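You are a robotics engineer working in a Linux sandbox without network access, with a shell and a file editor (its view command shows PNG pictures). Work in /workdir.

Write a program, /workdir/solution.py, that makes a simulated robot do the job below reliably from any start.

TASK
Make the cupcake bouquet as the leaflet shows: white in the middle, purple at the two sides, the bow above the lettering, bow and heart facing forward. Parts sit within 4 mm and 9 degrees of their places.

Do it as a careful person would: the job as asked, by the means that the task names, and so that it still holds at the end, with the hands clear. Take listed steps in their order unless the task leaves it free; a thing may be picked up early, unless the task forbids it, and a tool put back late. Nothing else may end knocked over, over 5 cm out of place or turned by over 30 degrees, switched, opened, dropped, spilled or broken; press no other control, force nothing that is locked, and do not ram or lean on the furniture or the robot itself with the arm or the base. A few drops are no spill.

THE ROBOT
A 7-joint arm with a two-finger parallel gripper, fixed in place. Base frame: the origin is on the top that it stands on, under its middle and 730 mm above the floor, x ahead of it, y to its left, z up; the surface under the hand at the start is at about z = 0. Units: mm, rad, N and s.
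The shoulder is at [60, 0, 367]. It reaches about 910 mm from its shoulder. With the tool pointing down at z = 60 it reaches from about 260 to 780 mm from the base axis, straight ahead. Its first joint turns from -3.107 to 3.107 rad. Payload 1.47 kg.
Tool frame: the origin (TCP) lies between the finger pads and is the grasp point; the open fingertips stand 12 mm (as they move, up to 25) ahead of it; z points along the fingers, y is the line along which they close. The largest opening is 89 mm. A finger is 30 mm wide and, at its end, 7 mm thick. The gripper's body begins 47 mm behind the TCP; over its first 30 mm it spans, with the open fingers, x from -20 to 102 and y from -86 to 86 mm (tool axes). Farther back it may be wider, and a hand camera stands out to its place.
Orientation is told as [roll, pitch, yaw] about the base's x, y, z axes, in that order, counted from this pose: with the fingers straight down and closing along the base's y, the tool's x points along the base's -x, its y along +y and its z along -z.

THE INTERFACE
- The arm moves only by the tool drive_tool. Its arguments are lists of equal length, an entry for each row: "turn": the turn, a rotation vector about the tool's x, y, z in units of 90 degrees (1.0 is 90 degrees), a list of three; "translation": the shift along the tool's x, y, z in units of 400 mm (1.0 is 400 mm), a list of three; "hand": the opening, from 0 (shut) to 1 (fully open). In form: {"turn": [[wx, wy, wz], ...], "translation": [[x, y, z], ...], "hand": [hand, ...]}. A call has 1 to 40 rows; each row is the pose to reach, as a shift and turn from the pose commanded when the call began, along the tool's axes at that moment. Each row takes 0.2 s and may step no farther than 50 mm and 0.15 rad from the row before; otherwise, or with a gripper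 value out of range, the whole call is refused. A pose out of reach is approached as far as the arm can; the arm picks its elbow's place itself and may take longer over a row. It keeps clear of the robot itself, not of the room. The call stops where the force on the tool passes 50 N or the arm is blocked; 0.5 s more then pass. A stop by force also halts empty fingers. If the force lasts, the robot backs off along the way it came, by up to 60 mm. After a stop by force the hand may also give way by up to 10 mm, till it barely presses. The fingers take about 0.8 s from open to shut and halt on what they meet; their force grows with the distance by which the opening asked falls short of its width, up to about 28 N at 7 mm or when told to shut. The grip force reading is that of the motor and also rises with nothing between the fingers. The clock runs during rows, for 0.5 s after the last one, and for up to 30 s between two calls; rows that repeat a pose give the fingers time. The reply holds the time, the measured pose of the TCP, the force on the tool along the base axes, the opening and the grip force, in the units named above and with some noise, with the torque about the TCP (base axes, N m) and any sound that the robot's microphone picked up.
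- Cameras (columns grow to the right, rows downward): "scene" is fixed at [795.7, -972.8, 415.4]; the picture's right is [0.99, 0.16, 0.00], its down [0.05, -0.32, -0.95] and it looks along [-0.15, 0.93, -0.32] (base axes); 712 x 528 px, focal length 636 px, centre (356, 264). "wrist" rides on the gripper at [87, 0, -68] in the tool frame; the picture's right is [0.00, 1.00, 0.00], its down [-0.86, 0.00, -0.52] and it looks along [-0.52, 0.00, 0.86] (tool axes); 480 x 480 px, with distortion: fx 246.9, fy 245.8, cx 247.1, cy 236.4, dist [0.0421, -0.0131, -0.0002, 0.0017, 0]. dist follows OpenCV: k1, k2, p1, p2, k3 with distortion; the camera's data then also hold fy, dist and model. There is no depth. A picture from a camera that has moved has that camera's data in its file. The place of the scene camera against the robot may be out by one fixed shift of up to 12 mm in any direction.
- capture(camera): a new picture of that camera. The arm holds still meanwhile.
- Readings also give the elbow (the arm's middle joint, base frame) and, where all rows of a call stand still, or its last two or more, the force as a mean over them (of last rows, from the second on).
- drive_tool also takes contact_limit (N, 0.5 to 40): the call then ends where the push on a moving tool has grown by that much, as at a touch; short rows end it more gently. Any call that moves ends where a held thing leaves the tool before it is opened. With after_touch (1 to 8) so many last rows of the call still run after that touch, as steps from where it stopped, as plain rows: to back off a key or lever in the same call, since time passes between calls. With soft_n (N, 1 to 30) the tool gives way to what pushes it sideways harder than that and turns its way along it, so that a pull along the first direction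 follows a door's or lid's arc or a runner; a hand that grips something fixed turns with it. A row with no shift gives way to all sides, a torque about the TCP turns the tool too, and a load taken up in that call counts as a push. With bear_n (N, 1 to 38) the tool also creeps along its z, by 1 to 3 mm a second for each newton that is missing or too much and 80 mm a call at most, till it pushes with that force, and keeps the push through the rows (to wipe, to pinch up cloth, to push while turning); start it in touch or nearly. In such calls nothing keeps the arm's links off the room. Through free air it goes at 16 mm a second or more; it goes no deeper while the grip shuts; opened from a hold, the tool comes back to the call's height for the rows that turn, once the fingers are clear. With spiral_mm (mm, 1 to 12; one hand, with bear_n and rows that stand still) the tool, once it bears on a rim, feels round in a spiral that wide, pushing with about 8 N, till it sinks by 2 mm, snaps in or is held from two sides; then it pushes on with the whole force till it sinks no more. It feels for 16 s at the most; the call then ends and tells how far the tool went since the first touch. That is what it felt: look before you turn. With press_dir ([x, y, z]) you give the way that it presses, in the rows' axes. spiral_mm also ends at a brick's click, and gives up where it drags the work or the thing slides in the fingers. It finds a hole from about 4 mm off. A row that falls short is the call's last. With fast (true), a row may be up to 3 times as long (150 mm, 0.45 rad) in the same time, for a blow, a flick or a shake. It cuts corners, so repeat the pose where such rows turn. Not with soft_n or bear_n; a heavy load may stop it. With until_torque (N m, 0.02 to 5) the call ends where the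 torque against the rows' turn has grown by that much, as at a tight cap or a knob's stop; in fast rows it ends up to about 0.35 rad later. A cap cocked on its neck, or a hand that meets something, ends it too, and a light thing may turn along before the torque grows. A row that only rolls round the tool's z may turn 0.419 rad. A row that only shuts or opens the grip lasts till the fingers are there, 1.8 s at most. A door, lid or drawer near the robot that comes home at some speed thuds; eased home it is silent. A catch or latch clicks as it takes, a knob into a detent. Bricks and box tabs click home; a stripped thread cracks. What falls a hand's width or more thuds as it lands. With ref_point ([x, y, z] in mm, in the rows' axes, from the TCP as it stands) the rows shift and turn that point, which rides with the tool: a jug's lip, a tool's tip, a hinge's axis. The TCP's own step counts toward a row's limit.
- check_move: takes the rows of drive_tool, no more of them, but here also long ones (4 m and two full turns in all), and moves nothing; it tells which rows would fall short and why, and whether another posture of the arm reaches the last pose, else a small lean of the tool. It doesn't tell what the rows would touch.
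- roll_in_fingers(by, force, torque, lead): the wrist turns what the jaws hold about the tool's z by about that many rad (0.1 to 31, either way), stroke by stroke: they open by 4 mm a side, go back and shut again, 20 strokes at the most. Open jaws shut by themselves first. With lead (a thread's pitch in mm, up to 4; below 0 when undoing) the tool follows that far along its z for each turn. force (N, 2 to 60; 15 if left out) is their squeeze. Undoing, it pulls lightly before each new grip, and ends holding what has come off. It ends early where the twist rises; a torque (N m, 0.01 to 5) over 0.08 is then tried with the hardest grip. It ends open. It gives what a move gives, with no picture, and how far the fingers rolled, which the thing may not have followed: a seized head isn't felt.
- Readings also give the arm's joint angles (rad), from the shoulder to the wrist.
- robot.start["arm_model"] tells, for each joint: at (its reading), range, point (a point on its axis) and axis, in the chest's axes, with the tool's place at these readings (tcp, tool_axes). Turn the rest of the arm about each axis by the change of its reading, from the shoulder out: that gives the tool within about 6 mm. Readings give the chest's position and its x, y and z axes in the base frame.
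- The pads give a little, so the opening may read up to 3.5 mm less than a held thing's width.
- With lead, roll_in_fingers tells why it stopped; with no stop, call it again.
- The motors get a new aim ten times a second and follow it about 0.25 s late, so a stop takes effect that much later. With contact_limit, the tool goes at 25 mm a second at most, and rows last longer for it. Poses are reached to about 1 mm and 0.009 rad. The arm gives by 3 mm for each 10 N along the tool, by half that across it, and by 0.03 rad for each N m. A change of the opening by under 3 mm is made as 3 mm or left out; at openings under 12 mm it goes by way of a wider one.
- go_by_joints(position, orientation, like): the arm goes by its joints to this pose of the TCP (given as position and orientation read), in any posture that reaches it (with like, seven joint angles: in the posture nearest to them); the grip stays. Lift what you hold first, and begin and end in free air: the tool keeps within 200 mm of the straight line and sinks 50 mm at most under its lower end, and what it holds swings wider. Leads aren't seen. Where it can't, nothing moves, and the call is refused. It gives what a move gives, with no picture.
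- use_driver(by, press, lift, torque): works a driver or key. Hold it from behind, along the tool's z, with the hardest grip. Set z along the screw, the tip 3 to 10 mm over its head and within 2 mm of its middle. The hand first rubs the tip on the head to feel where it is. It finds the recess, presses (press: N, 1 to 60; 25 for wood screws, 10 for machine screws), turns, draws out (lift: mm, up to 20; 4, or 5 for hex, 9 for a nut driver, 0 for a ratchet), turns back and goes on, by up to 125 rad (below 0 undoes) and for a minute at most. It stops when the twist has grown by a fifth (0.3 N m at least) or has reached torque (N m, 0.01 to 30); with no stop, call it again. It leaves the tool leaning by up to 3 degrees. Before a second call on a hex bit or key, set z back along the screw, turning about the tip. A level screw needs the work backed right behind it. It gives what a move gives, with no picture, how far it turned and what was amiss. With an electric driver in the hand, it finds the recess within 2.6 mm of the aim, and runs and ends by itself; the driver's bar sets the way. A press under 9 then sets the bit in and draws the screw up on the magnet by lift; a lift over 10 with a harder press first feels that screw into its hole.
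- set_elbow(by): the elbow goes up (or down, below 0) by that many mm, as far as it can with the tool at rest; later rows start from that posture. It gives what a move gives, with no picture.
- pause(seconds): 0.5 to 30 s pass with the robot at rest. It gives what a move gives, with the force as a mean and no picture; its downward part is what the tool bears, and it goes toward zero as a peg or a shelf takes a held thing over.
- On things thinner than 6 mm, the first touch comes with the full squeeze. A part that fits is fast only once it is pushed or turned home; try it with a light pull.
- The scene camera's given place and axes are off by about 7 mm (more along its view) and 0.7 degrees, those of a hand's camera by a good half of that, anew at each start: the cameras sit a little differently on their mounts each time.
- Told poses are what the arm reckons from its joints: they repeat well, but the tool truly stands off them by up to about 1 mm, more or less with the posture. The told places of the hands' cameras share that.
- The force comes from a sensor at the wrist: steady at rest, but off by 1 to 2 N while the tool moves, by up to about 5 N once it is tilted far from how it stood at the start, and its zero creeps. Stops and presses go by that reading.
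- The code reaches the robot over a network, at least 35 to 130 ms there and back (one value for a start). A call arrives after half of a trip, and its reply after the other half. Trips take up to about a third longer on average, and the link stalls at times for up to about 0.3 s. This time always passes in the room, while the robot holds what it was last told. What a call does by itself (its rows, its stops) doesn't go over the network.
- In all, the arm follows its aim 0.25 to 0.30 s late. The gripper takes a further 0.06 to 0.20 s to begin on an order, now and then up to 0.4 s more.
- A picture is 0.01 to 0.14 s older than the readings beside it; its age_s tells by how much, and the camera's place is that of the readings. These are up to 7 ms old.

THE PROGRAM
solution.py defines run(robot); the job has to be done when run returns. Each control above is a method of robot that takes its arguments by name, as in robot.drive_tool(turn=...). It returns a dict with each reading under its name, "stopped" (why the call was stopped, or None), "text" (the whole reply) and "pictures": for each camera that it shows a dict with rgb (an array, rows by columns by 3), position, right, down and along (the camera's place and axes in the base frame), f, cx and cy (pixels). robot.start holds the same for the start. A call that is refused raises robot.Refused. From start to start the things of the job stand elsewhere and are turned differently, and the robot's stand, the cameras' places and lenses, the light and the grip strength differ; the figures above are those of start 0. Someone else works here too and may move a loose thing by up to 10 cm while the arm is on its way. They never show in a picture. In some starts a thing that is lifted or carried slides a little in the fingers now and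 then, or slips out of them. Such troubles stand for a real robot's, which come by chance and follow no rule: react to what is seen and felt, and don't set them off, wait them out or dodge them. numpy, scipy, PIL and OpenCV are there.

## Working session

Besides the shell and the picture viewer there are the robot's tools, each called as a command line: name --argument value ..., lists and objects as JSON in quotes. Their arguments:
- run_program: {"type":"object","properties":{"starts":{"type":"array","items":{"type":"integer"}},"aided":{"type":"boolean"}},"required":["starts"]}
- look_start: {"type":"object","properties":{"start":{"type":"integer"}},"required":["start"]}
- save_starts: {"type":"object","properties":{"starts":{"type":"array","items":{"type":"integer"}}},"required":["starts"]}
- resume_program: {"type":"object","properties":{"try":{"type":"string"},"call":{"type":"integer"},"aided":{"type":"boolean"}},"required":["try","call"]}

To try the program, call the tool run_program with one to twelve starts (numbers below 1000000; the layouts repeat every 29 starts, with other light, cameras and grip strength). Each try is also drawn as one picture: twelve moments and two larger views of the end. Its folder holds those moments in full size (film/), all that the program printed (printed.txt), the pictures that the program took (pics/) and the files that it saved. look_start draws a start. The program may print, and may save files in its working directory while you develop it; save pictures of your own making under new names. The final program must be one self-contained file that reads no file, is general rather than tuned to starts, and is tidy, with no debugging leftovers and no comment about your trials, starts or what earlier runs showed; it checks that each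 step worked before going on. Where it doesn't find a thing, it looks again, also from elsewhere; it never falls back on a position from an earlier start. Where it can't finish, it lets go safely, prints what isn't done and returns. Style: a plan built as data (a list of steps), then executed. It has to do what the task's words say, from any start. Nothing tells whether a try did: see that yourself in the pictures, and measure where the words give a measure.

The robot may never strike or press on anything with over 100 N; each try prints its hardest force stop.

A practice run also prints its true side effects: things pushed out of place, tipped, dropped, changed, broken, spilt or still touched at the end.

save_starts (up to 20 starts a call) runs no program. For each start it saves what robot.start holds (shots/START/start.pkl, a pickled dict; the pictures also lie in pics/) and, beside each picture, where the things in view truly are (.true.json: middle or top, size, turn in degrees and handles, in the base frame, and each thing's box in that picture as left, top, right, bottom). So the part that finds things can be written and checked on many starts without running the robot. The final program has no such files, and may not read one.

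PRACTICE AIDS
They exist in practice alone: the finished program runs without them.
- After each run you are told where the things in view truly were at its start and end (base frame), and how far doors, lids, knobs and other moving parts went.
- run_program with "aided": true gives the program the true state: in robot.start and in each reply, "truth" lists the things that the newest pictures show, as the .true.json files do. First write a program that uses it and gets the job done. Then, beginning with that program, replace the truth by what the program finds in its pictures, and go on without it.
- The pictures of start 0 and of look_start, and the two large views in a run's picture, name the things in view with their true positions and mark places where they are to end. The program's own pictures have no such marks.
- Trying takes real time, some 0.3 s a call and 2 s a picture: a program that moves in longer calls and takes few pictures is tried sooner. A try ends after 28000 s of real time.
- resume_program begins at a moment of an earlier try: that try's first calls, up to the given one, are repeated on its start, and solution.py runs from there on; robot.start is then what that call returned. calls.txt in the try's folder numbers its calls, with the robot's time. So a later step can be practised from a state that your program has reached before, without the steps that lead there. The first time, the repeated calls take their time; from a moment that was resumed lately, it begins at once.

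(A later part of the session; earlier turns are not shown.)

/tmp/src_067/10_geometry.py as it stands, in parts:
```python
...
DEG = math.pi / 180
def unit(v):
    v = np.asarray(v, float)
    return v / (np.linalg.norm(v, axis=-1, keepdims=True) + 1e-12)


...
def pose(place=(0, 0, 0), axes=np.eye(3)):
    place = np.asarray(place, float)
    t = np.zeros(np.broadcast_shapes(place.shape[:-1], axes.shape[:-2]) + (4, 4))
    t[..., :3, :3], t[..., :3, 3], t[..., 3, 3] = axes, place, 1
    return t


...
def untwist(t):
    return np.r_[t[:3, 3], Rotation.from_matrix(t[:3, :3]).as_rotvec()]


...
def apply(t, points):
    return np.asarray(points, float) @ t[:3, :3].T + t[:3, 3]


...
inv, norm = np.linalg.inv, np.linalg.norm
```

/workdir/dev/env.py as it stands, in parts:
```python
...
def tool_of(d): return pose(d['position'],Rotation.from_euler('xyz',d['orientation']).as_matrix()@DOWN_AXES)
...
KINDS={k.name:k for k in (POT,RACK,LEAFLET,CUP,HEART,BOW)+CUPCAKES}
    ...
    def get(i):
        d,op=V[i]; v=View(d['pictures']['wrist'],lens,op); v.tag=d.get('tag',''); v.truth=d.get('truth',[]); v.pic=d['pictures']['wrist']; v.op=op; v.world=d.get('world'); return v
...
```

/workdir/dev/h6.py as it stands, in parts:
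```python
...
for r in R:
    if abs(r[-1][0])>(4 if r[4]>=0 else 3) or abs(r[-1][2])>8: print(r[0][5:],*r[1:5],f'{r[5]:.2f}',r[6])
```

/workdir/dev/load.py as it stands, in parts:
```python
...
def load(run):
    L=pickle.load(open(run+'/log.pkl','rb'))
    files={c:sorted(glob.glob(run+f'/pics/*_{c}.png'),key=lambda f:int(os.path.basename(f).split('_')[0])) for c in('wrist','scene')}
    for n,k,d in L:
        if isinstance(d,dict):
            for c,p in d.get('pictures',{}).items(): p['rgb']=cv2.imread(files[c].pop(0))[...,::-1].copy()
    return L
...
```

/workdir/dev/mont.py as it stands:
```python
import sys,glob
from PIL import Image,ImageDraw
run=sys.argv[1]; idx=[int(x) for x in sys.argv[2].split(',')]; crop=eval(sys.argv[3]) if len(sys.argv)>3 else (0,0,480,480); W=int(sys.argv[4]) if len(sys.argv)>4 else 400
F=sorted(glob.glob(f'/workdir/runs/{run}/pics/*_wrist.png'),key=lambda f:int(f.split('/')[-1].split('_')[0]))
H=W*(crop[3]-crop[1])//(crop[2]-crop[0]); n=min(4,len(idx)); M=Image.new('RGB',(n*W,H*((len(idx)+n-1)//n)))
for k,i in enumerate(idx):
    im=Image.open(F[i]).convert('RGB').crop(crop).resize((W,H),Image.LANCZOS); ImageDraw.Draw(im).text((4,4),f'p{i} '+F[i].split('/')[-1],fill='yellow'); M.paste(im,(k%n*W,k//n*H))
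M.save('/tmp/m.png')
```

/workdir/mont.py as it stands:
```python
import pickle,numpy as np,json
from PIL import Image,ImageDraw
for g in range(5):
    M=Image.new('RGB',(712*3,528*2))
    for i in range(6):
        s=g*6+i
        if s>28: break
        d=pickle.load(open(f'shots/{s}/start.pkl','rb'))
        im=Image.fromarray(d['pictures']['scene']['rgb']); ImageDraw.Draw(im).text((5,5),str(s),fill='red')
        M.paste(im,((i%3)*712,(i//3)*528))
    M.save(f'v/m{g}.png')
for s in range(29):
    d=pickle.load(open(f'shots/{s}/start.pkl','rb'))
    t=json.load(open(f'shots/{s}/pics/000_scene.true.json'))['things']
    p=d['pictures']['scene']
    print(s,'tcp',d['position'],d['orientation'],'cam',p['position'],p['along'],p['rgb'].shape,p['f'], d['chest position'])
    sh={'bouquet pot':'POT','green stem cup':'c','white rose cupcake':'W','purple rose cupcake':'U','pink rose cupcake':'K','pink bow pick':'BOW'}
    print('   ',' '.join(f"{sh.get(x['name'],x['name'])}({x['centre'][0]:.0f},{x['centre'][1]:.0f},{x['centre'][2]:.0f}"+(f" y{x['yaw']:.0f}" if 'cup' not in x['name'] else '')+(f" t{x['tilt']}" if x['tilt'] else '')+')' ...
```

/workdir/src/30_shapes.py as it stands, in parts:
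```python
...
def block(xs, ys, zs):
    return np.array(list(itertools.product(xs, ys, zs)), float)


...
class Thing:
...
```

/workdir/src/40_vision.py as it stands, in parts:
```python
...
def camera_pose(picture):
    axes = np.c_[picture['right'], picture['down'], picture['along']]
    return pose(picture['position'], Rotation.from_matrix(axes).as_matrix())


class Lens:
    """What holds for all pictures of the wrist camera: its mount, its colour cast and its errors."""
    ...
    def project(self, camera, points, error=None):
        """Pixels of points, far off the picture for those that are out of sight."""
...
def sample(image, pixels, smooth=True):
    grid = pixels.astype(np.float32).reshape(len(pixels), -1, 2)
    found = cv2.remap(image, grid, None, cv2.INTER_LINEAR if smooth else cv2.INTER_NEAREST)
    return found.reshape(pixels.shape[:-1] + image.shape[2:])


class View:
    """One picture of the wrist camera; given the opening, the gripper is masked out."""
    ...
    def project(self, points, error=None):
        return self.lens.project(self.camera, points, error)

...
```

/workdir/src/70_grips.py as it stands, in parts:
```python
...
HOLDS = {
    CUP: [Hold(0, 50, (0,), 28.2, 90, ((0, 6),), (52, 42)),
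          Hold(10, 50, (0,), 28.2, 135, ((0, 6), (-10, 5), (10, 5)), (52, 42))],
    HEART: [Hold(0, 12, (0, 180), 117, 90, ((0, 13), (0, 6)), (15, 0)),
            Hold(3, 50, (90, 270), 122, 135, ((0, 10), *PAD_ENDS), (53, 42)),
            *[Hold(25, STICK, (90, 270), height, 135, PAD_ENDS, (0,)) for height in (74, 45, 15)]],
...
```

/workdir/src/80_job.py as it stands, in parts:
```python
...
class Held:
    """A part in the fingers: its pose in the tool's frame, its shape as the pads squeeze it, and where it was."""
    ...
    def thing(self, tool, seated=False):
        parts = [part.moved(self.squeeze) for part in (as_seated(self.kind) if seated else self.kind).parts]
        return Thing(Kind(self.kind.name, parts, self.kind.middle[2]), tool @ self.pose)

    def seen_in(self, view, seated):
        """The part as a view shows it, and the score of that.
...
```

View /tmp/m.png

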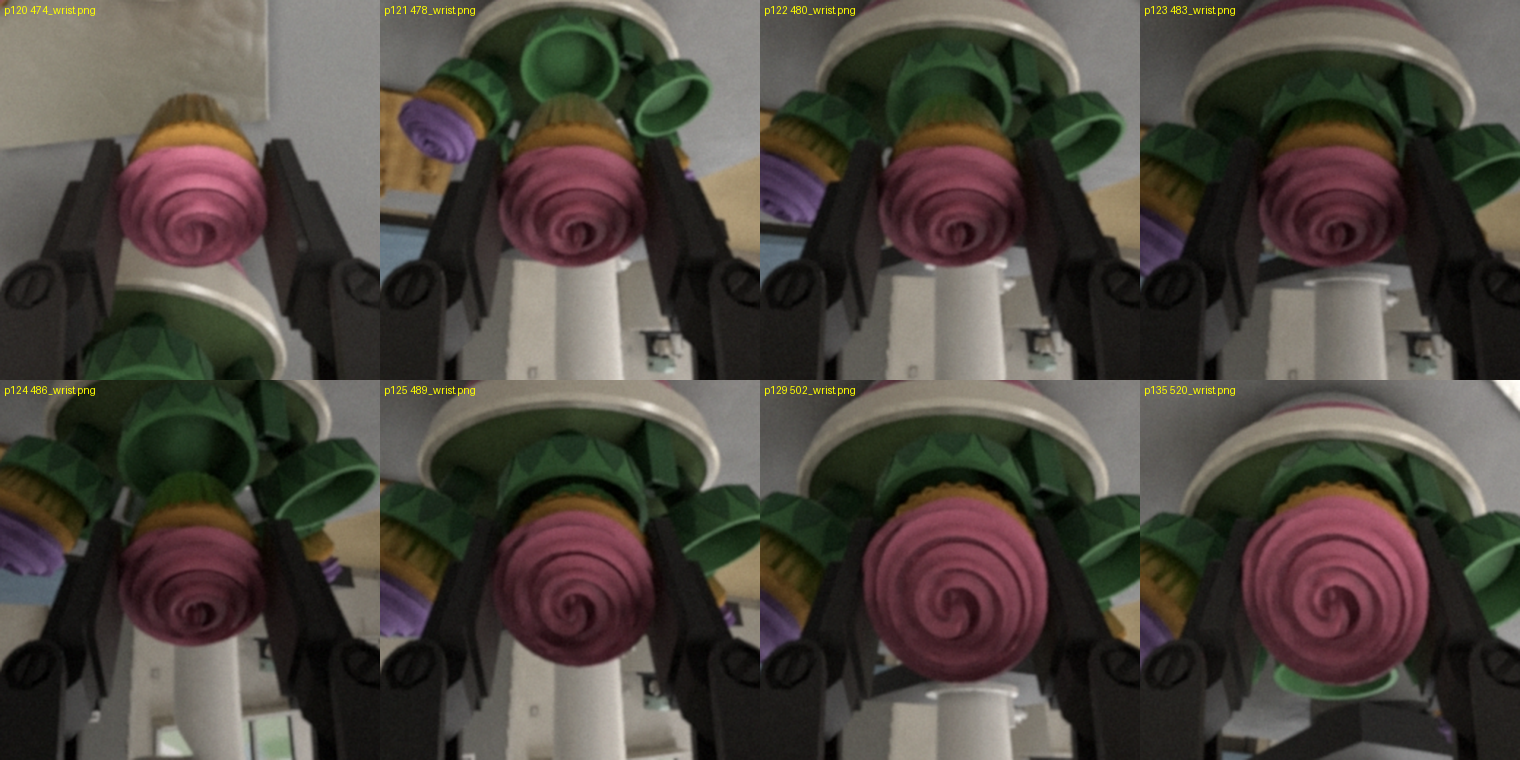

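```bash
cd /workdir && awk '/-37.8/{f=NR} {a[NR]=$0} END{for(i=f-12;i<f+32;i++) print substr(a[i],1,170)}' runs/072_start223/dev.txt | grep -v "measure_held \[\] -> V"; python3 dev/mont.py 072_start223 80,81,82,86,87,88,89,90 "(100,130,400,430)" 380
```

```text
   pot 0.58 [ 0.52  0.41 -0.34  0.01 -0.02  0.01]
c260 p76 locate_seat [purple cupcake@right [V V]] -> T[ 329.3 -412.4  102.8] (0.2s)
   held 0.67 44.0 2.4 [ 0.34 -0.23  0.35] [ 0.   -1.79  0.  ] 
c265 p77 insert [purple cupcake@right] -> True (2.4s)
   seat purple cupcake right 1 score 0.69 tilt 5.3 5.3 [ 0.48 -0.2   1.43] 
c266 p78 check_seat [purple cupcake@right [V]] -> None (0.0s)
c266 p78 attempt [purple cupcake@right] -> None (5.3s)
   grip cost 5.8 w 48 open 64 lean -15 [-1.14  0.59 -0.02  1.89 -0.37  0.72  1.96]
c271 p79 sight [<pink cupcake [ 221.7 -519.    29.6] t0.0> [V]] -> 0.62 (0.2s)
c271 p79 approach [<pink cupcake [ 221.7 -519.    29.6] t0.0> <functools._lru_cache_wrapper object at 0x7f6206ed3950>] -> [[5.80 [0 48 [0] 29 90 [[0 12] [0 8]] [52 43.30]
c274 p80 sight [<pink cupcake [ 222.3 -518.3   28.3] t0.0> [V V]] -> 0.61 (0.5s)
   held 0.82 44.5 2.0 [-2.67 -0.57  1.26] [ -0.01 -37.8    0.01] NOTE
c281 p81 take [<pink cupcake [ 222.3 -518.3   28.3] t0.0> <functools._lru_cache_wrapper object at 0x7f6206ed3950>] -> None (1.6s)
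   held 0.74 44.5 1.7 [-0.1  -0.11 -0.1 ] [ 0.01 -0.94 -0.01] 
   pot 0.44 [0. 0. 0. 0. 0. 0.]
c287 p82 locate_seat [pink cupcake@back left [V]] RAISED Lost('the pot is not where it was')
c287 p82 insert [pink cupcake@back left] RAISED Lost('the pot is not where it was')
c287 p82 attempt [pink cupcake@back left] RAISED Lost('the pot is not where it was')
c294 p85 inspect_pot [] -> [V V V] (0.8s)
   held 0.72 44.5 1.7 [-0.15 -0.09 -0.16] [ 0.01 -0.81 -0.01] 
   pot 0.41 [-0.  0.  0. -0. -0.  0.]
c297 p86 locate_seat [pink cupcake@back left [V]] -> T[ 424.2 -481.   103.2] (0.1s)
   held 0.70 44.5 1.5 [-0.14 -0.07 -0.14] [ 0.01 -1.15 -0.01] 
   pot 0.46 [-0.  0.  0. -0. -0.  0.]
c299 p87 locate_seat [pink cupcake@back left [V V]] -> T[ 424.2 -481.   103.2] (0.1s)
301 STOP execute/attempt/insert/lower_into/slide stopped in row 10: the held thing left the tool; the commanded pose is now the measured one None [1.7, 0.8, 0.7]
   held 0.70 44.0 1.1 [-5.25 -0.07  0.75] [ 0.   -0.25 -0.  ] NOTE
c304 p88 insert [pink cupcake@back left] -> True (1.4s)
   seat pink cupcake back left 1 score 0.02 tilt 0.0 0.1 [ 0.17  0.01 -0.01] NOTE
c312 p92 inspect_pot [] -> [V V V] (1.0s)
   seat pink cupcake back left 3 score 0.03 tilt 0.7 0.7 [-0.46  0.31 -0.66] NOTE
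c312 p92 check_seat [pink cupcake@back left [V]] RAISED Lost('the pink cupcake is not where it was')
c312 p92 attempt [pink cupcake@back left] RAISED Lost('the pink cupcake is not where it was')
   on pot NOTE pink cupcake 0.6163844611177449 [-44.61  64.72 131.45] [0.44 0.37 0.82]
c318 p95 update [[V V V] None] -> None (46.2s)
     [<pot [ 397.1 -419.2   80.6] t0.3> <rack [ 691.5 -318.5    7.7] t0.1> <leaflet [ 223.4 -727.9  130. ] t0.0>] <pink cupcake [  55.1 -277.5   30. ] t2.0> <pink cupcake
c318 p95 find_missing [[ 430.03 -493.75  128.33]] -> None (46.4s)
c324 p98 sight [<pink cupcake [ 434.5 -487.7  132.9] t38.3> [V V V]] -> 0.64 (0.2s)
```

View /tmp/m.png

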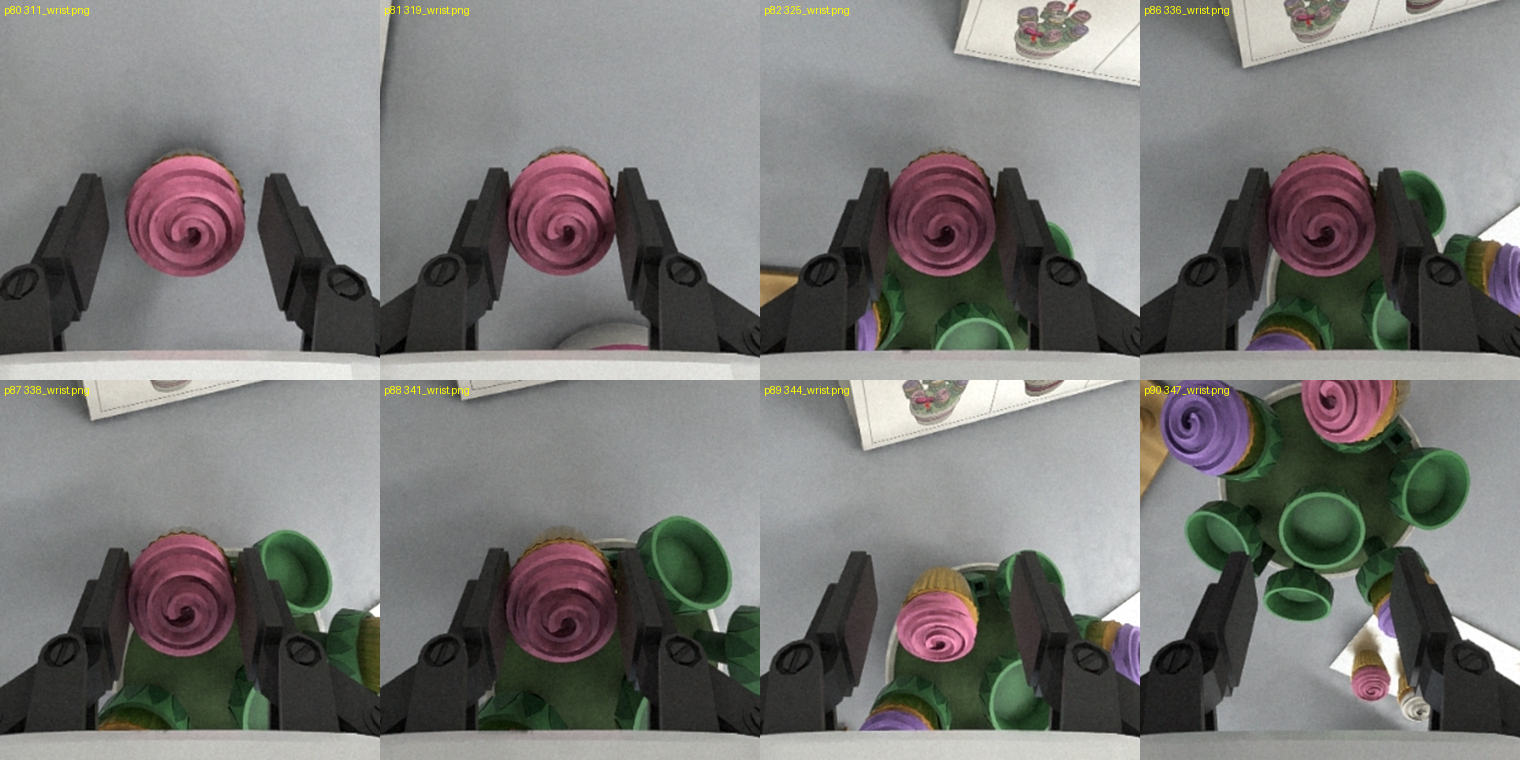

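```bash
cd /workdir/dev && cat wrap.py | head -70; ls -d ../runs/0[5-7]* | awk -F/ '{print substr($3,1,3)}' | uniq -c | tr '\n' ' '; df -h /workdir | tail -1
```

```text
# ======== dev wrapper
import pickle as _pk, time as _time, sys as _sys, traceback as _tb
_LOG=open('dev.txt','w',buffering=1)
np.set_printoptions(precision=2,suppress=True,linewidth=170)
class Rec:
    def __init__(s,r):
        s._r=r; s.Refused=r.Refused; s.start=r.start; s.log=[('start',{},s._strip(r.start))]; s.pics=1
    def _strip(s,d):
        return {k:({c:{a:b for a,b in p.items() if a!='rgb'} for c,p in v.items()} if k=='pictures' else v) for k,v in d.items()}
    def __getattr__(s,n):
        def f(**k):
            tag='/'.join(x.name for x in _tb.extract_stack()[:-1] if x.filename==_tb.extract_stack()[-1].filename and x.name not in('run','_run','g','picture','look','drive','<module>'))
            try: d=getattr(s._r,n)(**k)
            except s.Refused as e:
                s.log.append((n,k,str(e))); print(len(s.log)-1,'REFUSED',tag,str(e)[:200],np.round(k.get('position',0)),np.round(k.get('like',0),2),file=_LOG); raise
            e=s._strip(d); e['tag']=tag
            J=_JOB[0] if _JOB else None
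            if n=='capture' and J:
                s.pics+=1; T=J.table
                e['world']=dict(error=J.lens.error.copy() if J.lens else None,cast=J.lens.cast if J.lens else None,things=[(t.kind.name,t.pose.copy()) for t in [T.pot,T.rack,T.leaflet]+T.loose if t],done=[globals().get("_FULL",PLAN).index(x) for x in T.done],held=(J.held.kind.name,J.held.pose.copy()) if J.held else None)
            s.log.append((n,k,e))
            if d.get('stopped') or d.get('sound'): print(len(s.log)-1,'STOP',tag,d.get('stopped'),d.get('sound'),d.get('force'),file=_LOG)
            return d
        return f
_JOB=[]; _REC=[]
def _fmt(x):
    if isinstance(x,Thing): return f'<{x.kind.name} {x.middle.round(1)} t{angle_between(x.axis,Z)/DEG:.1f}>'
    if isinstance(x,Step): return f'{x.kind.name}@{x.socket}'
    if isinstance(x,Kind): return x.name
    if isinstance(x,(float,np.floating)): return f'{x:.2f}'
    if isinstance(x,(list,tuple)): return '['+' '.join(_fmt(y) for y in x[:8])+']'
    if isinstance(x,np.ndarray): return str(x) if x.size<8 else 'T'+str(x[:3,3].round(1)) if x.shape==(4,4) else 'A'
    if isinstance(x,View): return 'V'
    return str(x)[:60]
def _trace(cls,name):
    f=getattr(cls,name,None)
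    if f is None: return
    def g(s,*a,**k):
        t0=_time.process_time()
        try: r=f(s,*a,**k)
        except Exception as e:
            print(f'c{len(_REC[0].log)-1} p{_REC[0].pics-1}',name,_fmt(a),'RAISED',repr(e),file=_LOG); raise
        print(f'c{len(_REC[0].log)-1} p{_REC[0].pics-1}',name,_fmt(a),'->',_fmt(r),f'({_time.process_time()-t0:.1f}s)',file=_LOG)
        if name=='update': print('    ',_fmt([s.pot,s.rack,s.leaflet]),' '.join(_fmt(t) for t in s.loose),'MISSING' if s.missing(*a[1:]) else '',[k.name for k in s.missing(*a[1:])],file=_LOG)
        return r
    setattr(cls,name,g)
for _n in 'begin attempt approach sight take measure_held insert check_seat put_down find_missing inspect_pot locate_seat review gauge_pick'.split(): _trace(Job,_n)
_trace(Table,'update')
_i0=Job.__init__
def _i(s,r): _i0(s,r); _JOB.append(s)
Job.__init__=_i
_run=run
def run(robot):
    r=Rec(robot); _REC.append(r); t0=_time.time()
    try: _run(r)
    except Exception: _tb.print_exc(file=_LOG); raise
    finally:
        _pk.dump(r.log,open('log.pkl','wb')); print('real',round(_time.time()-t0),'cpu',round(_time.process_time()),'calls',len(r.log),'pics',r.pics,file=_LOG)
      1 050       1 051       1 052      12 053       8 054      10 055      12 056      12 057      12 058       1 059       1 060       1 061       1 062       1 063       1 064       1 065       8 066      12 067       3 068       1 069       1 070       1 071      12 072 /dev/vda        252G   11G   71G  14% /
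```

```bash
cd /workdir/dev && sed -n 1,59p ../src/30_shapes.py | grep -n "def \|class " ; grep -n "def " ../src/10_geometry.py; cat > a5.py <<'EOF'
from env import *
import multiprocessing as mp
def pairs(run):
    L=pickle.load(open(run+'/log.pkl','rb'))
    F=sorted(glob.glob(run+'/pics/*_wrist.png'),key=lambda f:int(os.path.basename(f).split('_')[0]))
    P=[i for i,(n,k,d) in enumerate(L) if isinstance(d,dict) and 'wrist' in d.get('pictures',{})]
    mount=inv(tool_of(L[0][2]))@camera_pose(L[0][2]['pictures']['wrist']); out=[]
    def rec(j):
        i=P[j]; d=L[i][2]; op=[e['opening'] for n,k,e in L[:i] if isinstance(e,dict) and 'opening' in e][-1]
        return dict(file=F[j],pic=d['pictures']['wrist'],op=op,mount=mount,world=d['world'],tag=d['tag'],name=f"{os.path.basename(run)} p{j}")
    for j in range(14,len(P)):
        d=L[P[j]][2]; w=d.get('world')
        if w and w['held'] and 'cupcake' in w['held'][0] and 'measure_held' in d['tag']:
            k=j-1
            while not('measure_held' in L[P[k]][2]['tag'] or 'close_on' in L[P[k]][2]['tag']): k-=1
            out.append((rec(k),rec(j)))
    return out
def mk(r):
    p=dict(r['pic'],rgb=cv2.imread(r['file'])[...,::-1].copy()); lens=Lens.__new__(Lens); lens.mount=r['mount']; lens.focal=np.array([p['f'],p['fy']]); lens.centre=np.array([p['cx'],p['cy']]); lens.distortion=p['dist']
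    lens.error=r['world']['error']; lens.cast=r['world']['cast']; v=View(p,lens,r['op']); v.pic=p; return v
if __name__=='__main__':
    R=[r for r in sorted(glob.glob('/workdir/runs/0[5-7]*')) if r.split('/')[-1][:3] in('053','054','055','056','057','058','066','068','072') and os.path.exists(r+'/log.pkl')]
    A=[p for r in R for p in pairs(r)]; print(len(R),len(A)); pickle.dump(A,open('/tmp/pairs.pkl','wb'))
EOF
python3 a5.py; cat > a6.py <<'EOF'
from a5 import *
A=pickle.load(open('/tmp/pairs.pkl','rb'))
g=block(np.arange(-19,19.1,0.8),np.arange(-19,19.1,0.8),[0]); g=g[norm(g,axis=1)<19]; g[:,2]=47-8*(norm(g[:,:2],axis=1)/21)**2
def relief(v):
    grey=v.rgb.mean(2)+5; return np.clip(grey/cv2.GaussianBlur(grey,(0,0),3)-1,-0.1,0.1)
def sw(img,v,pts):
    x=sample(img,v.project(pts)); return unit(x-x.mean(-1,keepdims=True))
def one(ab):
    a,b=ab; va,vb=mk(a),mk(b); at=b['world']['held'][1]; kind=KINDS[b['world']['held'][0]]
    pts=apply(at,g); s0=sw(relief(va),va,apply(va.tool,pts))
    sh=block(np.arange(-8,8.1,0.5),np.arange(-3,3.1,0.4),[0])
    c=sw(relief(vb),vb,apply(vb.tool,pts+sh[:,None]))@s0
    h=Held(Thing(kind,np.eye(4)),HOLDS[kind][0],at,b['op']); seated='lower_into' in b['tag']
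    seen,score=h.seen_in(vb,seated); st=h.thing(vb.tool)
    return b['name'],kind.name[:3],'close' if 'close_on' in a['tag'] else 'seat' if seated else 'air',c.max(),sh[c.argmax()][:2],c[np.abs(sh[:,0])<=1.5].max(),score,(seen.middle-st.middle)@vb.tool[:3,:3],(untwist(seen.pose@inv(st.pose))[3:]@vb.tool[:3,:3]/DEG)[1]
if __name__=='__main__':
    with mp.Pool(2) as p: R=p.map(one,A,20)
    pickle.dump(R,open('/tmp/pr.pkl','wb'))
EOF
time timeout 570 python3 a6.py
```

```text
9:class Part:
15:    def __init__(self, points, colour=None, traced=True, facing=None, layer=0):
22:    def moved(self, t):
27:def lathe(*profile, sides=32):
31:def block(xs, ys, zs):
35:def slab(outline, thickness, side=1, bevel=0):
42:class Kind:
45:    def __init__(self, name, parts, middle):
50:class Thing:
51:    def __init__(self, kind, at):
55:    def middle(self):
59:    def axis(self):
27:def unit(v):
32:def wrap(angle):
36:def around(count):
40:def about(axis, angle):
52:def pose(place=(0, 0, 0), axes=np.eye(3)):
59:def turn(axis, angle):
63:def twist(vector):
68:def untwist(t):
72:def axes_along(z, x_hint):
78:def apply(t, points):
82:def angle_between(a, b):
86:def apart(a, b):
77 2260
real	9m30.015s
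user	0m0.667s
sys	0m0.084s
```

```bash
cd /workdir/dev && cat > a6.py <<'EOF'
from a5 import *
A=pickle.load(open('/tmp/pairs.pkl','rb'))
g=block(np.arange(-19,19.1,1.0),np.arange(-19,19.1,1.0),[0]); g=g[norm(g,axis=1)<19]; g[:,2]=47-8*(norm(g[:,:2],axis=1)/21)**2
def relief(v):
    grey=v.rgb.mean(2)+5; return np.clip(grey/cv2.GaussianBlur(grey,(0,0),3)-1,-0.1,0.1)
def sw(img,px):
    x=sample(img,px); return unit(x-x.mean(-1,keepdims=True))
import re
@functools.cache
def logged(run):
    ls=open(f'/workdir/runs/{run}/dev.txt').read().split('\n'); return {l.split()[1]:ls[i-1][8:] for i,l in enumerate(ls) if ' measure_held ' in l}
def one(ab):
    a,b=ab; va,vb=mk(a),mk(b); at=b['world']['held'][1]; kind=KINDS[b['world']['held'][0]]
    px=va.project(apply(va.tool@at,g)); s0=sw(relief(va),px)
    sh=block(np.arange(-7,7.1,1),np.arange(-14,14.1,1),[0])[:,:2]
    c=sw(relief(vb),px+sh[:,None])@s0
    run,p=b['name'].split()
    return b['name'],kind.name[:3],'close' if 'close_on' in a['tag'] else 'seat' if 'lower_into' in b['tag'] else 'air',c.max(),sh[c.argmax()],c[np.abs(sh[:,1])<=3].max(),logged(run).get(p,'')
if __name__=='__main__':
    with mp.Pool(2) as p: R=p.map(one,A,20)
    pickle.dump(R,open('/tmp/pr.pkl','wb'))
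    for ph in('close','air','seat'):
      for k in('whi','pin','pur'):
        c=np.array([r[5] for r in R if r[2]==ph and r[1]==k and 'NOTE' not in r[6]]); print(ph,k,len(c),np.percentile(c,[1,5,10,25,50]))
    for r in R:
        if 'NOTE' in r[6]: print(r[0][:3]+r[0][9:],r[1],r[2],f'{r[3]:.2f}',r[4],f'{r[5]:.2f}',re.sub(' +',' ',r[6][:-4]))
EOF
time timeout 200 python3 a6.py
```

```text
close whi 84 [0.14 0.2  0.36 0.48 0.54]
close pin 330 [0.2  0.33 0.38 0.46 0.52]
close pur 141 [0.28 0.35 0.39 0.46 0.52]
air whi 156 [0.15 0.34 0.39 0.6  0.78]
air pin 617 [0.21 0.32 0.4  0.54 0.75]
air pur 283 [0.21 0.41 0.48 0.63 0.82]
seat whi 76 [0.6  0.73 0.77 0.83 0.89]
seat pin 283 [0.45 0.63 0.73 0.8  0.89]
seat pur 148 [0.47 0.67 0.74 0.85 0.93]
05383 p124 pin air 0.99 [0. 0.] 0.99 0.32 42.4 2.8 [0.09 0.03 0.1 ] [-0.02 -0.92 0.01] 
05383 p125 pin seat 0.92 [ 0. -1.] 0.92 0.31 42.4 2.1 [ 0.03 -0.02 0.03] [-0.03 -1.6 0.01] 
05383 p131 whi air 0.98 [0. 0.] 0.98 0.56 42.8 3.2 [-4.07 0.12 3.17] [ 0.03 -5.28 0.04] 
05384 p82 pin close 0.51 [ 3. -2.] 0.51 0.34 44.4 1.8 [-4.97 -0.63 1.72] [ 0.05 -0.48 -0.01] 
05384 p83 pin air 0.61 [0. 0.] 0.61 0.34 44.4 1.8 [ 0.3 -0.16 0.32] [ 0.01 -0.27 -0.01] 
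05384 p84 pin air 0.97 [0. 0.] 0.97 0.29 44.4 1.9 [ 0.34 -0.22 0.36] [ 0.03 -0.28 -0.01] 
05384 p85 pin seat 0.90 [0. 0.] 0.90 0.46 44.4 1.5 [ 7.53 0.16 -3.73] [ 0.03 -0.89 -0.02] 
05384 p86 pin air 0.96 [0. 0.] 0.96 0.24 44.4 1.8 [ 0.04 -0.43 0.04] [ 0.04 -1.36 -0.01] 
05384 p87 pin seat 0.36 [-3. 11.] 0.11 0.60 44.0 2.2 [-4.84 0.25 -3.63] [ 0.04 -22.36 -0.18] 
05384 p89 pin seat 0.24 [-5. 14.] 0.18 0.33 44.0 1.6 [ 0.53 -0. -5.75] [ 0.02 11.96 0.07] 
05384 p90 pin air 0.83 [0. 0.] 0.83 0.25 44.0 1.4 [ 0.15 -0.11 0.18] [ 0.03 -0.04 0. ] 
05384 p91 pin seat 0.81 [0. 0.] 0.81 0.34 44.0 1.6 [ 0.28 -0.17 0.34] [0.02 0.44 0.01] 
05384 p92 pin air 0.95 [0. 0.] 0.95 0.28 44.0 0.9 [ 0.35 -0.07 0.43] [0.02 0.41 0. ] 
05384 p93 pin seat 0.40 [-2. 11.] 0.25 0.05 44.0 1.1 [-0.33 0.03 -0.4 ] [-0. -0.3 -0. ] 
05384 p94 pin air 0.94 [0. 0.] 0.94 0.25 44.0 1.3 [-3.54 -0.25 -1.35] [-0. 0.79 0. ] 
05384 p95 pin seat 0.97 [0. 0.] 0.97 0.21 44.0 1.7 [ 0.04 -0.16 0.04] [0.01 0.41 0.01] 
05384 p96 pin air 0.97 [0. 0.] 0.97 0.30 44.0 1.4 [ 0.04 -0.29 0.05] [0.01 0.72 0.01] 
05384 p97 pin seat 0.96 [0. 0.] 0.96 0.21 44.0 1.6 [ 0.11 -0.16 0.15] [-0. 0.6 0.01] 
05384 p98 pin air 0.66 [0. 0.] 0.66 0.27 44.0 1.2 [ 0.08 -0.25 0.1 ] [0.01 0.4 0. ] 
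05384 p128 whi air 0.87 [0. 0.] 0.87 0.35 44.4 2.0 [0.34 0.11 0.35] [ 0. -0.58 0. ] 
05386 p122 whi close 0.16 [6. 1.] 0.16 0.00 43.2 0.1 [-3.27 0.02 -5.2 ] [-0. 0. 0.] 
05386 p143 whi close 0.41 [6. 0.] 0.41 0.71 44.4 1.9 [-2.47 0.67 3.57] [0.01 8.21 0.07] 
05388 p87 pin air 0.85 [0. 0.] 0.85 0.33 44.4 2.3 [0.57 0.48 0.58] [-0.05 -0.59 0.02] 
05388 p113 pin seat 0.91 [0. 0.] 0.91 0.27 44.1 2.3 [0.26 0.1 0.27] [-0.02 0.01 0.01] 
05389 p113 pin air 0.99 [0. 0.] 0.99 0.32 44.4 2.4 [ 0.6 -0.14 0.63] [ 0.01 -0.07 -0.01] 
05391 p79 pur air 0.79 [0. 0.] 0.79 0.32 44.0 1.1 [0.18 0.22 0.18] [-0.02 -0.07 0.01] 
05393 p72 pur air 0.84 [0. 0.] 0.84 0.28 44.5 2.1 [0.16 0.07 0.17] [-0.01 -0.19 0.01] 
054120 p78 pur air 0.43 [0. 1.] 0.43 0.34 43.9 2.0 [ 0.22 -0.18 0.23] [ 0.02 -0.5 -0.01] 
054120 p79 pur air 0.68 [0. 0.] 0.68 0.30 43.9 2.5 [0.68 0.07 0.71] [ 0. -0.23 0. ] 
054121 p93 pin air 0.71 [0. 0.] 0.71 0.31 44.4 1.6 [-0.13 0.43 -0.13] [0. 0.76 0.01] 
054121 p100 pin air 0.89 [0. 0.] 0.89 0.32 43.9 2.0 [ 0.1 -0.01 0.11] [0.01 0.33 0. ] 
054122 p91 pur air 0.72 [0. 0.] 0.72 0.30 43.5 3.0 [ 0.67 -0. 0.69] [-0.01 -0.48 -0. ] 
054126 p90 pin air 0.53 [0. 0.] 0.53 0.34 43.9 1.6 [-0.03 -0.35 -0.03] [-0.01 -0.79 0. ] 
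054126 p91 pin seat 0.65 [0. 0.] 0.65 0.59 43.9 1.5 [ 6.18 -0.06 -2.58] [-0.03 6.74 -0.03] 
054126 p92 pin air 0.84 [0. 0.] 0.84 0.43 43.9 1.2 [-6.59 -0.18 4.76] [ 0.06 -3.09 -0.01] 
054126 p98 pin air 0.37 [ 1. -5.] 0.22 0.44 43.9 1.6 [ 1.27 -0.56 3.94] [ 0.03 4.19 -0.06] 
054127 p128 whi air 0.98 [0. 0.] 0.98 0.53 44.5 1.8 [-4.42 0. 3.31] [ 0.11 -3.53 0.01] 
054130 p72 pur air 0.90 [0. 0.] 0.90 0.60 44.4 2.5 [-2.96 0.12 3.33] [ 0.04 -9.62 0.01] 
054130 p114 pin seat 0.88 [-1.  0.] 0.88 0.51 43.6 2.1 [ 7.31 -0.06 -4.55] [ 0.02 -3.17 -0.01] 
054130 p115 pin air 0.94 [0. 0.] 0.94 0.61 43.6 2.0 [-5.42 0.11 3.72] [-0.04 -3.85 0.03] 
054136 p82 pin air 0.44 [ 0. -3.] 0.44 0.52 43.6 1.3 [-1.41 -0.57 3.73] [ 0.08 -5.73 -0.04] 
054136 p90 pin close 0.55 [-2.  0.] 0.55 0.24 44.0 2.2 [ 4.13 0.1 -0.83] [ 0.01 -1.27 -0. ] 
054136 p91 pin air 0.48 [-1.  0.] 0.48 0.15 44.4 1.5 [ 0.36 -0.15 0.37] [ 0. 0.57 -0. ] 
054136 p92 pin air 0.77 [0. 0.] 0.77 0.12 44.4 2.4 [4.37 0.1 1.05] [ 0.01 0.61 -0. ] 
054136 p107 pin air 0.85 [0. 0.] 0.85 0.33 43.6 2.4 [0.42 0.38 0.44] [-0.06 1.71 0.02] 
054138 p121 whi air 0.97 [0. 0.] 0.97 0.33 44.1 0.8 [0.01 0.03 0.01] [ 0.05 -0.65 -0.01] 
055145 p113 pin seat 0.77 [0. 0.] 0.77 0.27 44.4 1.8 [-0. -0.03 -0. ] [-0.02 0.59 -0. ] 
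055149 p71 pur air 0.51 [  1. -10.] 0.13 0.51 43.6 1.5 [ 3.46 -0.39 3.17] [ 0.05 -5.85 -0.03] 
055152 p77 pur air 0.91 [0. 0.] 0.91 0.29 43.9 1.5 [0.21 0.01 0.22] [-0.02 -1.66 -0.02] 
055156 p88 pur close 0.62 [-1. -1.] 0.62 0.26 43.9 1.4 [0.35 0.15 0.36] [-0.01 -0.18 0. ] 
055156 p89 pur air 0.57 [0. 0.] 0.57 0.37 43.9 1.3 [-0.26 0.03 2.55] [ -0.01 -18.62 -0.07] 
055156 p91 pur seat 0.46 [-1. 11.] 0.20 0.26 43.9 1.1 [-0.79 0.16 -0.79] [-0. -0.19 -0. ] 
055156 p130 pin seat 0.99 [0. 0.] 0.99 0.28 43.9 1.5 [-0.29 0.05 -0.29] [-0.03 0.88 0.02] 
055159 p113 pin seat 0.84 [0. 0.] 0.84 0.29 44.0 1.1 [0.04 0.05 0.04] [-0.01 -0.42 0. ] 
055166 p71 pur close 0.56 [0. 0.] 0.56 0.27 43.9 2.4 [-0.3 -0.11 -0.3 ] [-0. -0.06 -0. ] 
055166 p72 pur air 0.64 [0. 0.] 0.64 0.21 43.9 1.5 [ 0. -0.25 0. ] [-0.01 -1.27 -0. ] 
055166 p73 pur air 0.87 [0. 0.] 0.87 0.21 43.9 2.3 [-0.19 -0.04 -0.2 ] [-0.01 -1.21 -0. ] 
055166 p81 pur seat 0.80 [0. 0.] 0.80 0.33 43.9 1.3 [0.55 0.13 0.56] [-0. 0.12 -0. ] 
055167 p101 pin air 0.79 [0. 0.] 0.79 0.56 44.4 1.5 [ 1.49 0.36 -6.49] [ 0.06 -9.06 0.04] 
055167 p103 pin air 0.67 [0. 0.] 0.67 0.55 44.4 1.9 [-3.55 0.34 5.92] [ 0.04 -0.9 0.03] 
055167 p122 whi close 0.16 [-3. -9.] 0.07 0.16 42.9 0.0 [ 9.41 -0.06 5.38] [ -0. -52.78 0.13] 
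055171 p101 pin close 0.45 [ 2. -1.] 0.45 0.48 44.0 2.0 [-0.8 -0.44 -6.82] [ -0. -22.4 0.18] 
055171 p112 pin close 0.56 [-5. -1.] 0.56 0.59 44.4 1.7 [-4.83 -0.45 4.26] [ 0. 2.29 -0.03] 
056100 p87 pur air 0.53 [ 0. -1.] 0.53 0.30 44.3 1.6 [ 0.03 -0.1 0.04] [-0.01 -0.52 0.01] 
056100 p120 pin close 0.59 [-1.  0.] 0.59 0.32 44.3 2.0 [-0.44 0.25 -0.46] [-0.02 -0.65 0.01] 
056100 p122 pin air 0.85 [0. 0.] 0.85 0.33 44.3 2.3 [0.05 0.05 0.05] [-0.01 -0.04 0.01] 
056101 p121 pin seat 0.84 [0. 0.] 0.84 0.26 43.9 1.9 [ 0.08 -0.07 0.08] [ 0.01 -0.43 -0. ] 
056104 p77 pur close 0.40 [-5.  1.] 0.40 0.81 44.5 2.1 [-3.82 -0.43 2.66] [ -0.02 -32.76 0.19] 
056104 p119 pin close 0.38 [ 1. -3.] 0.38 0.64 44.5 2.0 [ 3.77 -0.38 -2.59] [ -0.01 -10.24 0.07] 
056105 p84 pur close 0.53 [-5.  0.] 0.53 0.75 44.4 2.0 [ 2.38 0.68 -0.55] [ -0.05 -11.5 0.02] 
056105 p109 pin air 0.57 [0. 0.] 0.57 0.27 43.5 2.3 [0.25 0.29 0.26] [-0.09 0.4 0.02] 
056105 p117 pin seat 0.86 [0. 0.] 0.86 0.33 44.0 1.6 [0.35 0.04 0.36] [-0.02 0.77 0. ] 
056106 p81 pur close 0.39 [ 3. -3.] 0.39 0.25 44.5 1.9 [0.24 0.25 0.25] [-0.04 -0.3 0. ] 
056106 p82 pur air 0.72 [0. 0.] 0.72 0.69 44.5 2.2 [-0.53 0.94 2.6 ] [ -0.02 -10.05 -0.08] 
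05695 p106 pin air 0.96 [0. 0.] 0.96 0.31 43.9 2.3 [0.07 0.28 0.07] [ 0.04 -0.23 0.01] 
05698 p131 pin seat 0.93 [0. 0.] 0.93 0.27 44.5 1.2 [0.08 0.03 0.09] [-0.01 -0.17 0.01] 
05699 p91 pin air 0.63 [0. 0.] 0.63 0.32 44.1 1.9 [ 0.39 -0.28 0.4 ] [ 0.01 -0.57 -0.01] 
058114 p107 pin air 0.07 [ -7. -14.] 0.04 0.01 43.2 0.0 [-2.34 0. -2.46] [ 0. 0.05 -0. ] 
058141 p106 pin air 0.98 [0. 0.] 0.98 0.60 44.5 1.8 [-2.94 0.77 3.08] [ 0.12 -7.06 -0.01] 
058141 p111 pin close 0.72 [-1.  0.] 0.72 0.29 44.5 1.4 [0.44 0.24 0.46] [-0.03 0.39 0.01] 
058141 p112 pin air 0.33 [  7. -13.] 0.32 0.33 44.5 1.5 [0.4 0.22 0.41] [-0.04 -0.13 0.01] 
058141 p113 pin air 0.92 [0. 0.] 0.92 0.28 44.5 1.9 [0.43 0.26 0.45] [-0.04 -0.08 0.01] 
058141 p114 pin seat 0.87 [ 0. -1.] 0.87 0.28 44.5 2.1 [0.11 0.2 0.11] [-0.01 0.73 0. ] 
058141 p118 whi close 0.43 [-3. -2.] 0.43 0.54 44.5 1.9 [-1.6 0.25 4.74] [ 0.08 -3.73 -0.01] 
058142 p81 pin close 0.53 [-3.  0.] 0.53 0.70 43.5 2.4 [-1.47 0.25 2.17] [ 0.02 -19.78 -0.08] 
058142 p84 pin seat 0.40 [ 1. 11.] 0.13 0.74 43.2 2.2 [ 2.56 0.19 -4. ] [ 0.01 14.06 0.02] 
058144 p69 pur air 0.89 [0. 0.] 0.89 0.33 44.8 1.8 [0. 0.06 0.01] [-0.07 0.12 0.02] 
058144 p105 pin seat 0.88 [0. 0.] 0.88 0.39 44.5 1.6 [ 8.65 0.1 -4.39] [-0.03 -2.16 0.02] 
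058144 p106 pin air 0.94 [0. 0.] 0.94 0.26 44.5 1.2 [0.17 0.07 0.17] [ 0. 0.53 -0. ] 
058144 p107 pin seat 0.72 [-1.  4.] 0.69 0.27 44.1 1.0 [-0.44 -0.03 -0.44] [-0. -0.91 0.01] 
058144 p108 pin air 0.99 [0. 0.] 0.99 0.38 44.1 1.7 [-6.62 -0.45 1.66] [ 0.02 -8.87 0.04] 
058144 p109 pin seat 0.71 [0. 0.] 0.71 0.34 44.1 2.0 [ 0.14 -0.03 0.15] [-0.01 0.42 0. ] 
058144 p115 whi air 0.28 [-5. -8.] 0.14 0.67 44.5 2.0 [-4.77 -0.16 9.5 ] [ 0.17 1.66 -0.11] 
058146 p76 pur air 0.88 [0. 0.] 0.88 0.34 44.1 1.2 [-0.03 -0.08 -0.03] [-0.01 -0.04 -0.01] 
058147 p108 pin seat 0.85 [0. 0.] 0.85 0.25 44.4 1.4 [-0.03 0.01 -0.03] [-0.03 -0.08 0. ] 
058148 p78 pur close 0.68 [ 3. -2.] 0.68 0.62 44.6 1.3 [-1.24 0.2 3.63] [ 0.02 -17.11 -0.07] 
058148 p81 pur seat 0.43 [0. 6.] 0.26 0.70 44.3 2.2 [ 2.22 0.01 -3.97] [-0.03 14.83 0.01] 
058155 p97 pin air 0.43 [ 0. -1.] 0.43 0.33 43.7 2.3 [0.39 0.03 0.41] [-0.01 -0.25 -0. ] 
066150 p108 pin seat 0.91 [0. 0.] 0.91 0.68 43.7 1.5 [ 6.44 -0.16 -4.93] [-0.01 6.22 -0.01] 
066150 p109 pin air 0.88 [0. 0.] 0.88 0.49 43.7 2.0 [-6.66 0.02 4.98] [ 0.01 -4.69 -0. ] 
066150 p110 pin seat 0.91 [0. 0.] 0.91 0.70 43.7 1.9 [ 7.08 -0. -5.23] [-0. 4.97 0. ] 
066150 p111 pin air 0.91 [0. 0.] 0.91 0.50 43.7 2.3 [-7.22 0.02 5.38] [-0. -5.25 -0. ] 
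066182 p77 pur air 0.79 [0. 0.] 0.79 0.30 44.0 1.7 [-0.86 -0.17 -0.88] [ 0.02 -0.79 -0. ] 
066182 p96 pin seat 0.64 [-1. -1.] 0.64 0.35 44.4 1.5 [-0.02 0.14 -0.02] [ 0.04 0.88 -0.01] 
066183 p83 pin air 0.97 [0. 0.] 0.97 0.31 44.1 1.4 [ 0.61 -0.19 0.64] [ 0.01 -0.28 -0. ] 
066184 p111 whi air 0.89 [0. 0.] 0.89 0.34 44.5 1.8 [ 0.11 -0.15 0.11] [ 0.04 0.06 -0.02] 
066185 p86 pur close 0.43 [-1.  0.] 0.43 0.48 44.5 2.3 [ 4.24 0.49 -0.25] [ -0.07 -14.93 -0. ] 
066185 p128 pin seat 0.99 [0. 0.] 0.99 0.25 43.9 1.7 [-0.13 -0.02 -0.14] [-0.02 0.1 0.01] 
066186 p83 pin air 0.87 [0. 0.] 0.87 0.27 44.5 1.3 [ 0.57 -0.16 0.59] [ 0. -1.82 0. ] 
068189 p126 pin air 0.78 [0. 0.] 0.78 0.34 44.4 2.4 [0.5 0.07 0.51] [ 0.01 -0.28 -0. ] 
068192 p70 pur close 0.51 [-2. -5.] 0.35 0.70 44.5 1.3 [ 2.83 -0.22 -0.31] [ 0.12 -11.41 -0.01] 
068192 p77 pur close 0.51 [-4.  1.] 0.51 0.35 43.7 1.6 [-0.07 -0.18 -0.07] [ 0.04 -1.33 -0.01] 
068192 p79 pur air 0.99 [0. 0.] 0.99 0.35 43.7 1.7 [-0.01 -0.02 -0.01] [ 0. -0.03 -0. ] 
068192 p86 pin air 0.96 [0. 0.] 0.96 0.63 44.0 1.7 [-3.4 -0.36 3.1 ] [ 0.03 -5.18 0.04] 
072199 p123 pin seat 0.74 [0. 0.] 0.74 0.76 44.1 2.0 [ 6.76 -0.17 -5.04] [-0.04 8.71 0.01] 
072199 p124 pin air 0.64 [0. 0.] 0.64 0.43 44.1 1.7 [-4. -0.06 2.85] [-0.05 -4.04 -0.01] 
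072199 p125 pin seat 0.37 [ 4. 14.] 0.29 0.70 43.7 1.0 [ 4.79 0.35 -7.09] [ -0.01 -12.72 -0.05] 
072199 p129 pin seat 0.22 [ 1. 11.] 0.09 0.79 43.7 1.8 [ 7.67 0.28 -6.53] [-0.01 -8.75 0.01] 
072200 p84 pin seat 0.46 [ 0. 11.] 0.10 0.31 44.1 1.5 [-0.28 0.1 -0.29] [0. 0.32 0. ] 
072202 p69 pur air 0.64 [0. 0.] 0.64 0.33 44.5 2.1 [0.44 0.37 0.46] [-0.06 -0.69 0.01] 
072203 p102 pin air 0.26 [ 1. -5.] 0.21 0.45 44.1 1.0 [-1.66 -0.23 4.16] [0.01 0.21 0. ] 
072203 p122 pin air 0.93 [0. 0.] 0.93 0.31 44.5 1.9 [ 0.26 0.07 -5.83] [-0.03 -0.12 -0. ] 
072205 p78 pur air 0.85 [0. 0.] 0.85 0.29 44.4 1.9 [ 0.26 -0.17 0.28] [ 0.03 -0.72 -0. ] 
072205 p114 pin seat 0.84 [0. 0.] 0.84 0.27 44.4 1.9 [-0.06 -0.06 -0.07] [-0.01 0.04 0. ] 
072207 p81 pur air 0.84 [0. 0.] 0.84 0.32 44.5 1.7 [ 0.46 -0.06 0.48] [-0. -0.4 0. ] 
072207 p82 pur seat 0.90 [0. 0.] 0.90 0.50 44.5 1.6 [ 7.3 -0.11 -3.63] [ 0.02 -1.72 -0. ] 
072207 p96 pin air 0.93 [0. 0.] 0.93 0.32 44.5 1.7 [0.72 0.07 0.75] [-0.01 2.6 -0.01] 
072214 p92 pur close 0.47 [-6. -1.] 0.47 0.22 44.8 2.0 [-0.05 0.1 -0.05] [-0.01 -0.23 -0.01] 
072214 p93 pur air 0.85 [0. 0.] 0.85 0.44 44.8 1.9 [-2.93 0.4 3.01] [ -0.03 -18.12 -0.07] 
072214 p134 pin seat 0.98 [0. 0.] 0.98 0.34 44.0 2.4 [0.13 0.09 0.13] [-0.02 -2.94 -0. ] 
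072217 p72 pur air 0.82 [ 0. -1.] 0.82 0.63 44.7 2.3 [-2.52 0.21 2.92] [ 0.04 -9.84 0.05] 
072217 p73 pur seat 0.44 [-1. 12.] 0.16 0.57 44.1 9.5 [-3.08 0.07 -0.84] [ 0.01 5.03 -0.03] 
072217 p112 pin seat 0.90 [-1.  0.] 0.90 0.31 44.1 2.3 [ 0.15 -0.01 0.15] [ 0. -1.71 0. ] 
072223 p81 pin close 0.53 [-2. -1.] 0.53 0.82 44.5 2.0 [-2.67 -0.57 1.26] [ -0.01 -37.8 0.01] 
072223 p88 pin seat 0.69 [1. 8.] 0.12 0.70 44.0 1.1 [-5.25 -0.07 0.75] [ 0. -0.25 -0. ] 
072223 p110 pin close 0.50 [ 1. -1.] 0.50 0.22 44.5 1.7 [ 0.11 -0.04 0.11] [ 0.01 0.18 -0. ] 
072223 p111 pin air 0.68 [0. 0.] 0.68 0.22 44.5 0.8 [ 0.02 -0. 0.02] [ 0. -0.33 -0. ] 
072223 p112 pin air 0.95 [0. 0.] 0.95 0.16 44.5 1.8 [ 0.17 -0.04 0.17] [ 0. -0.06 0. ] 
072223 p113 pin seat 0.92 [0. 0.] 0.92 0.31 44.5 1.8 [ 0.36 -0.08 0.37] [ 0. -0.33 0. ] 
072223 p131 pin close 0.22 [-7.  2.] 0.22 0.00 47.2 2.1 [ 4.86 -0.02 3.15] [ 0. -0.01 -0. ] 
072223 p132 pin air 0.36 [0. 1.] 0.36 0.00 43.2 0.1 [-3.24 -0. -5.22] [-0. 0. -0.] 
072223 p142 pin air 0.14 [-3.  2.] 0.14 0.00 43.2 0.0 [-3.25 -0. -5.21] [ 0. -0. -0.] 
real	0m51.594s
user	1m29.054s
sys	0m9.949s
```

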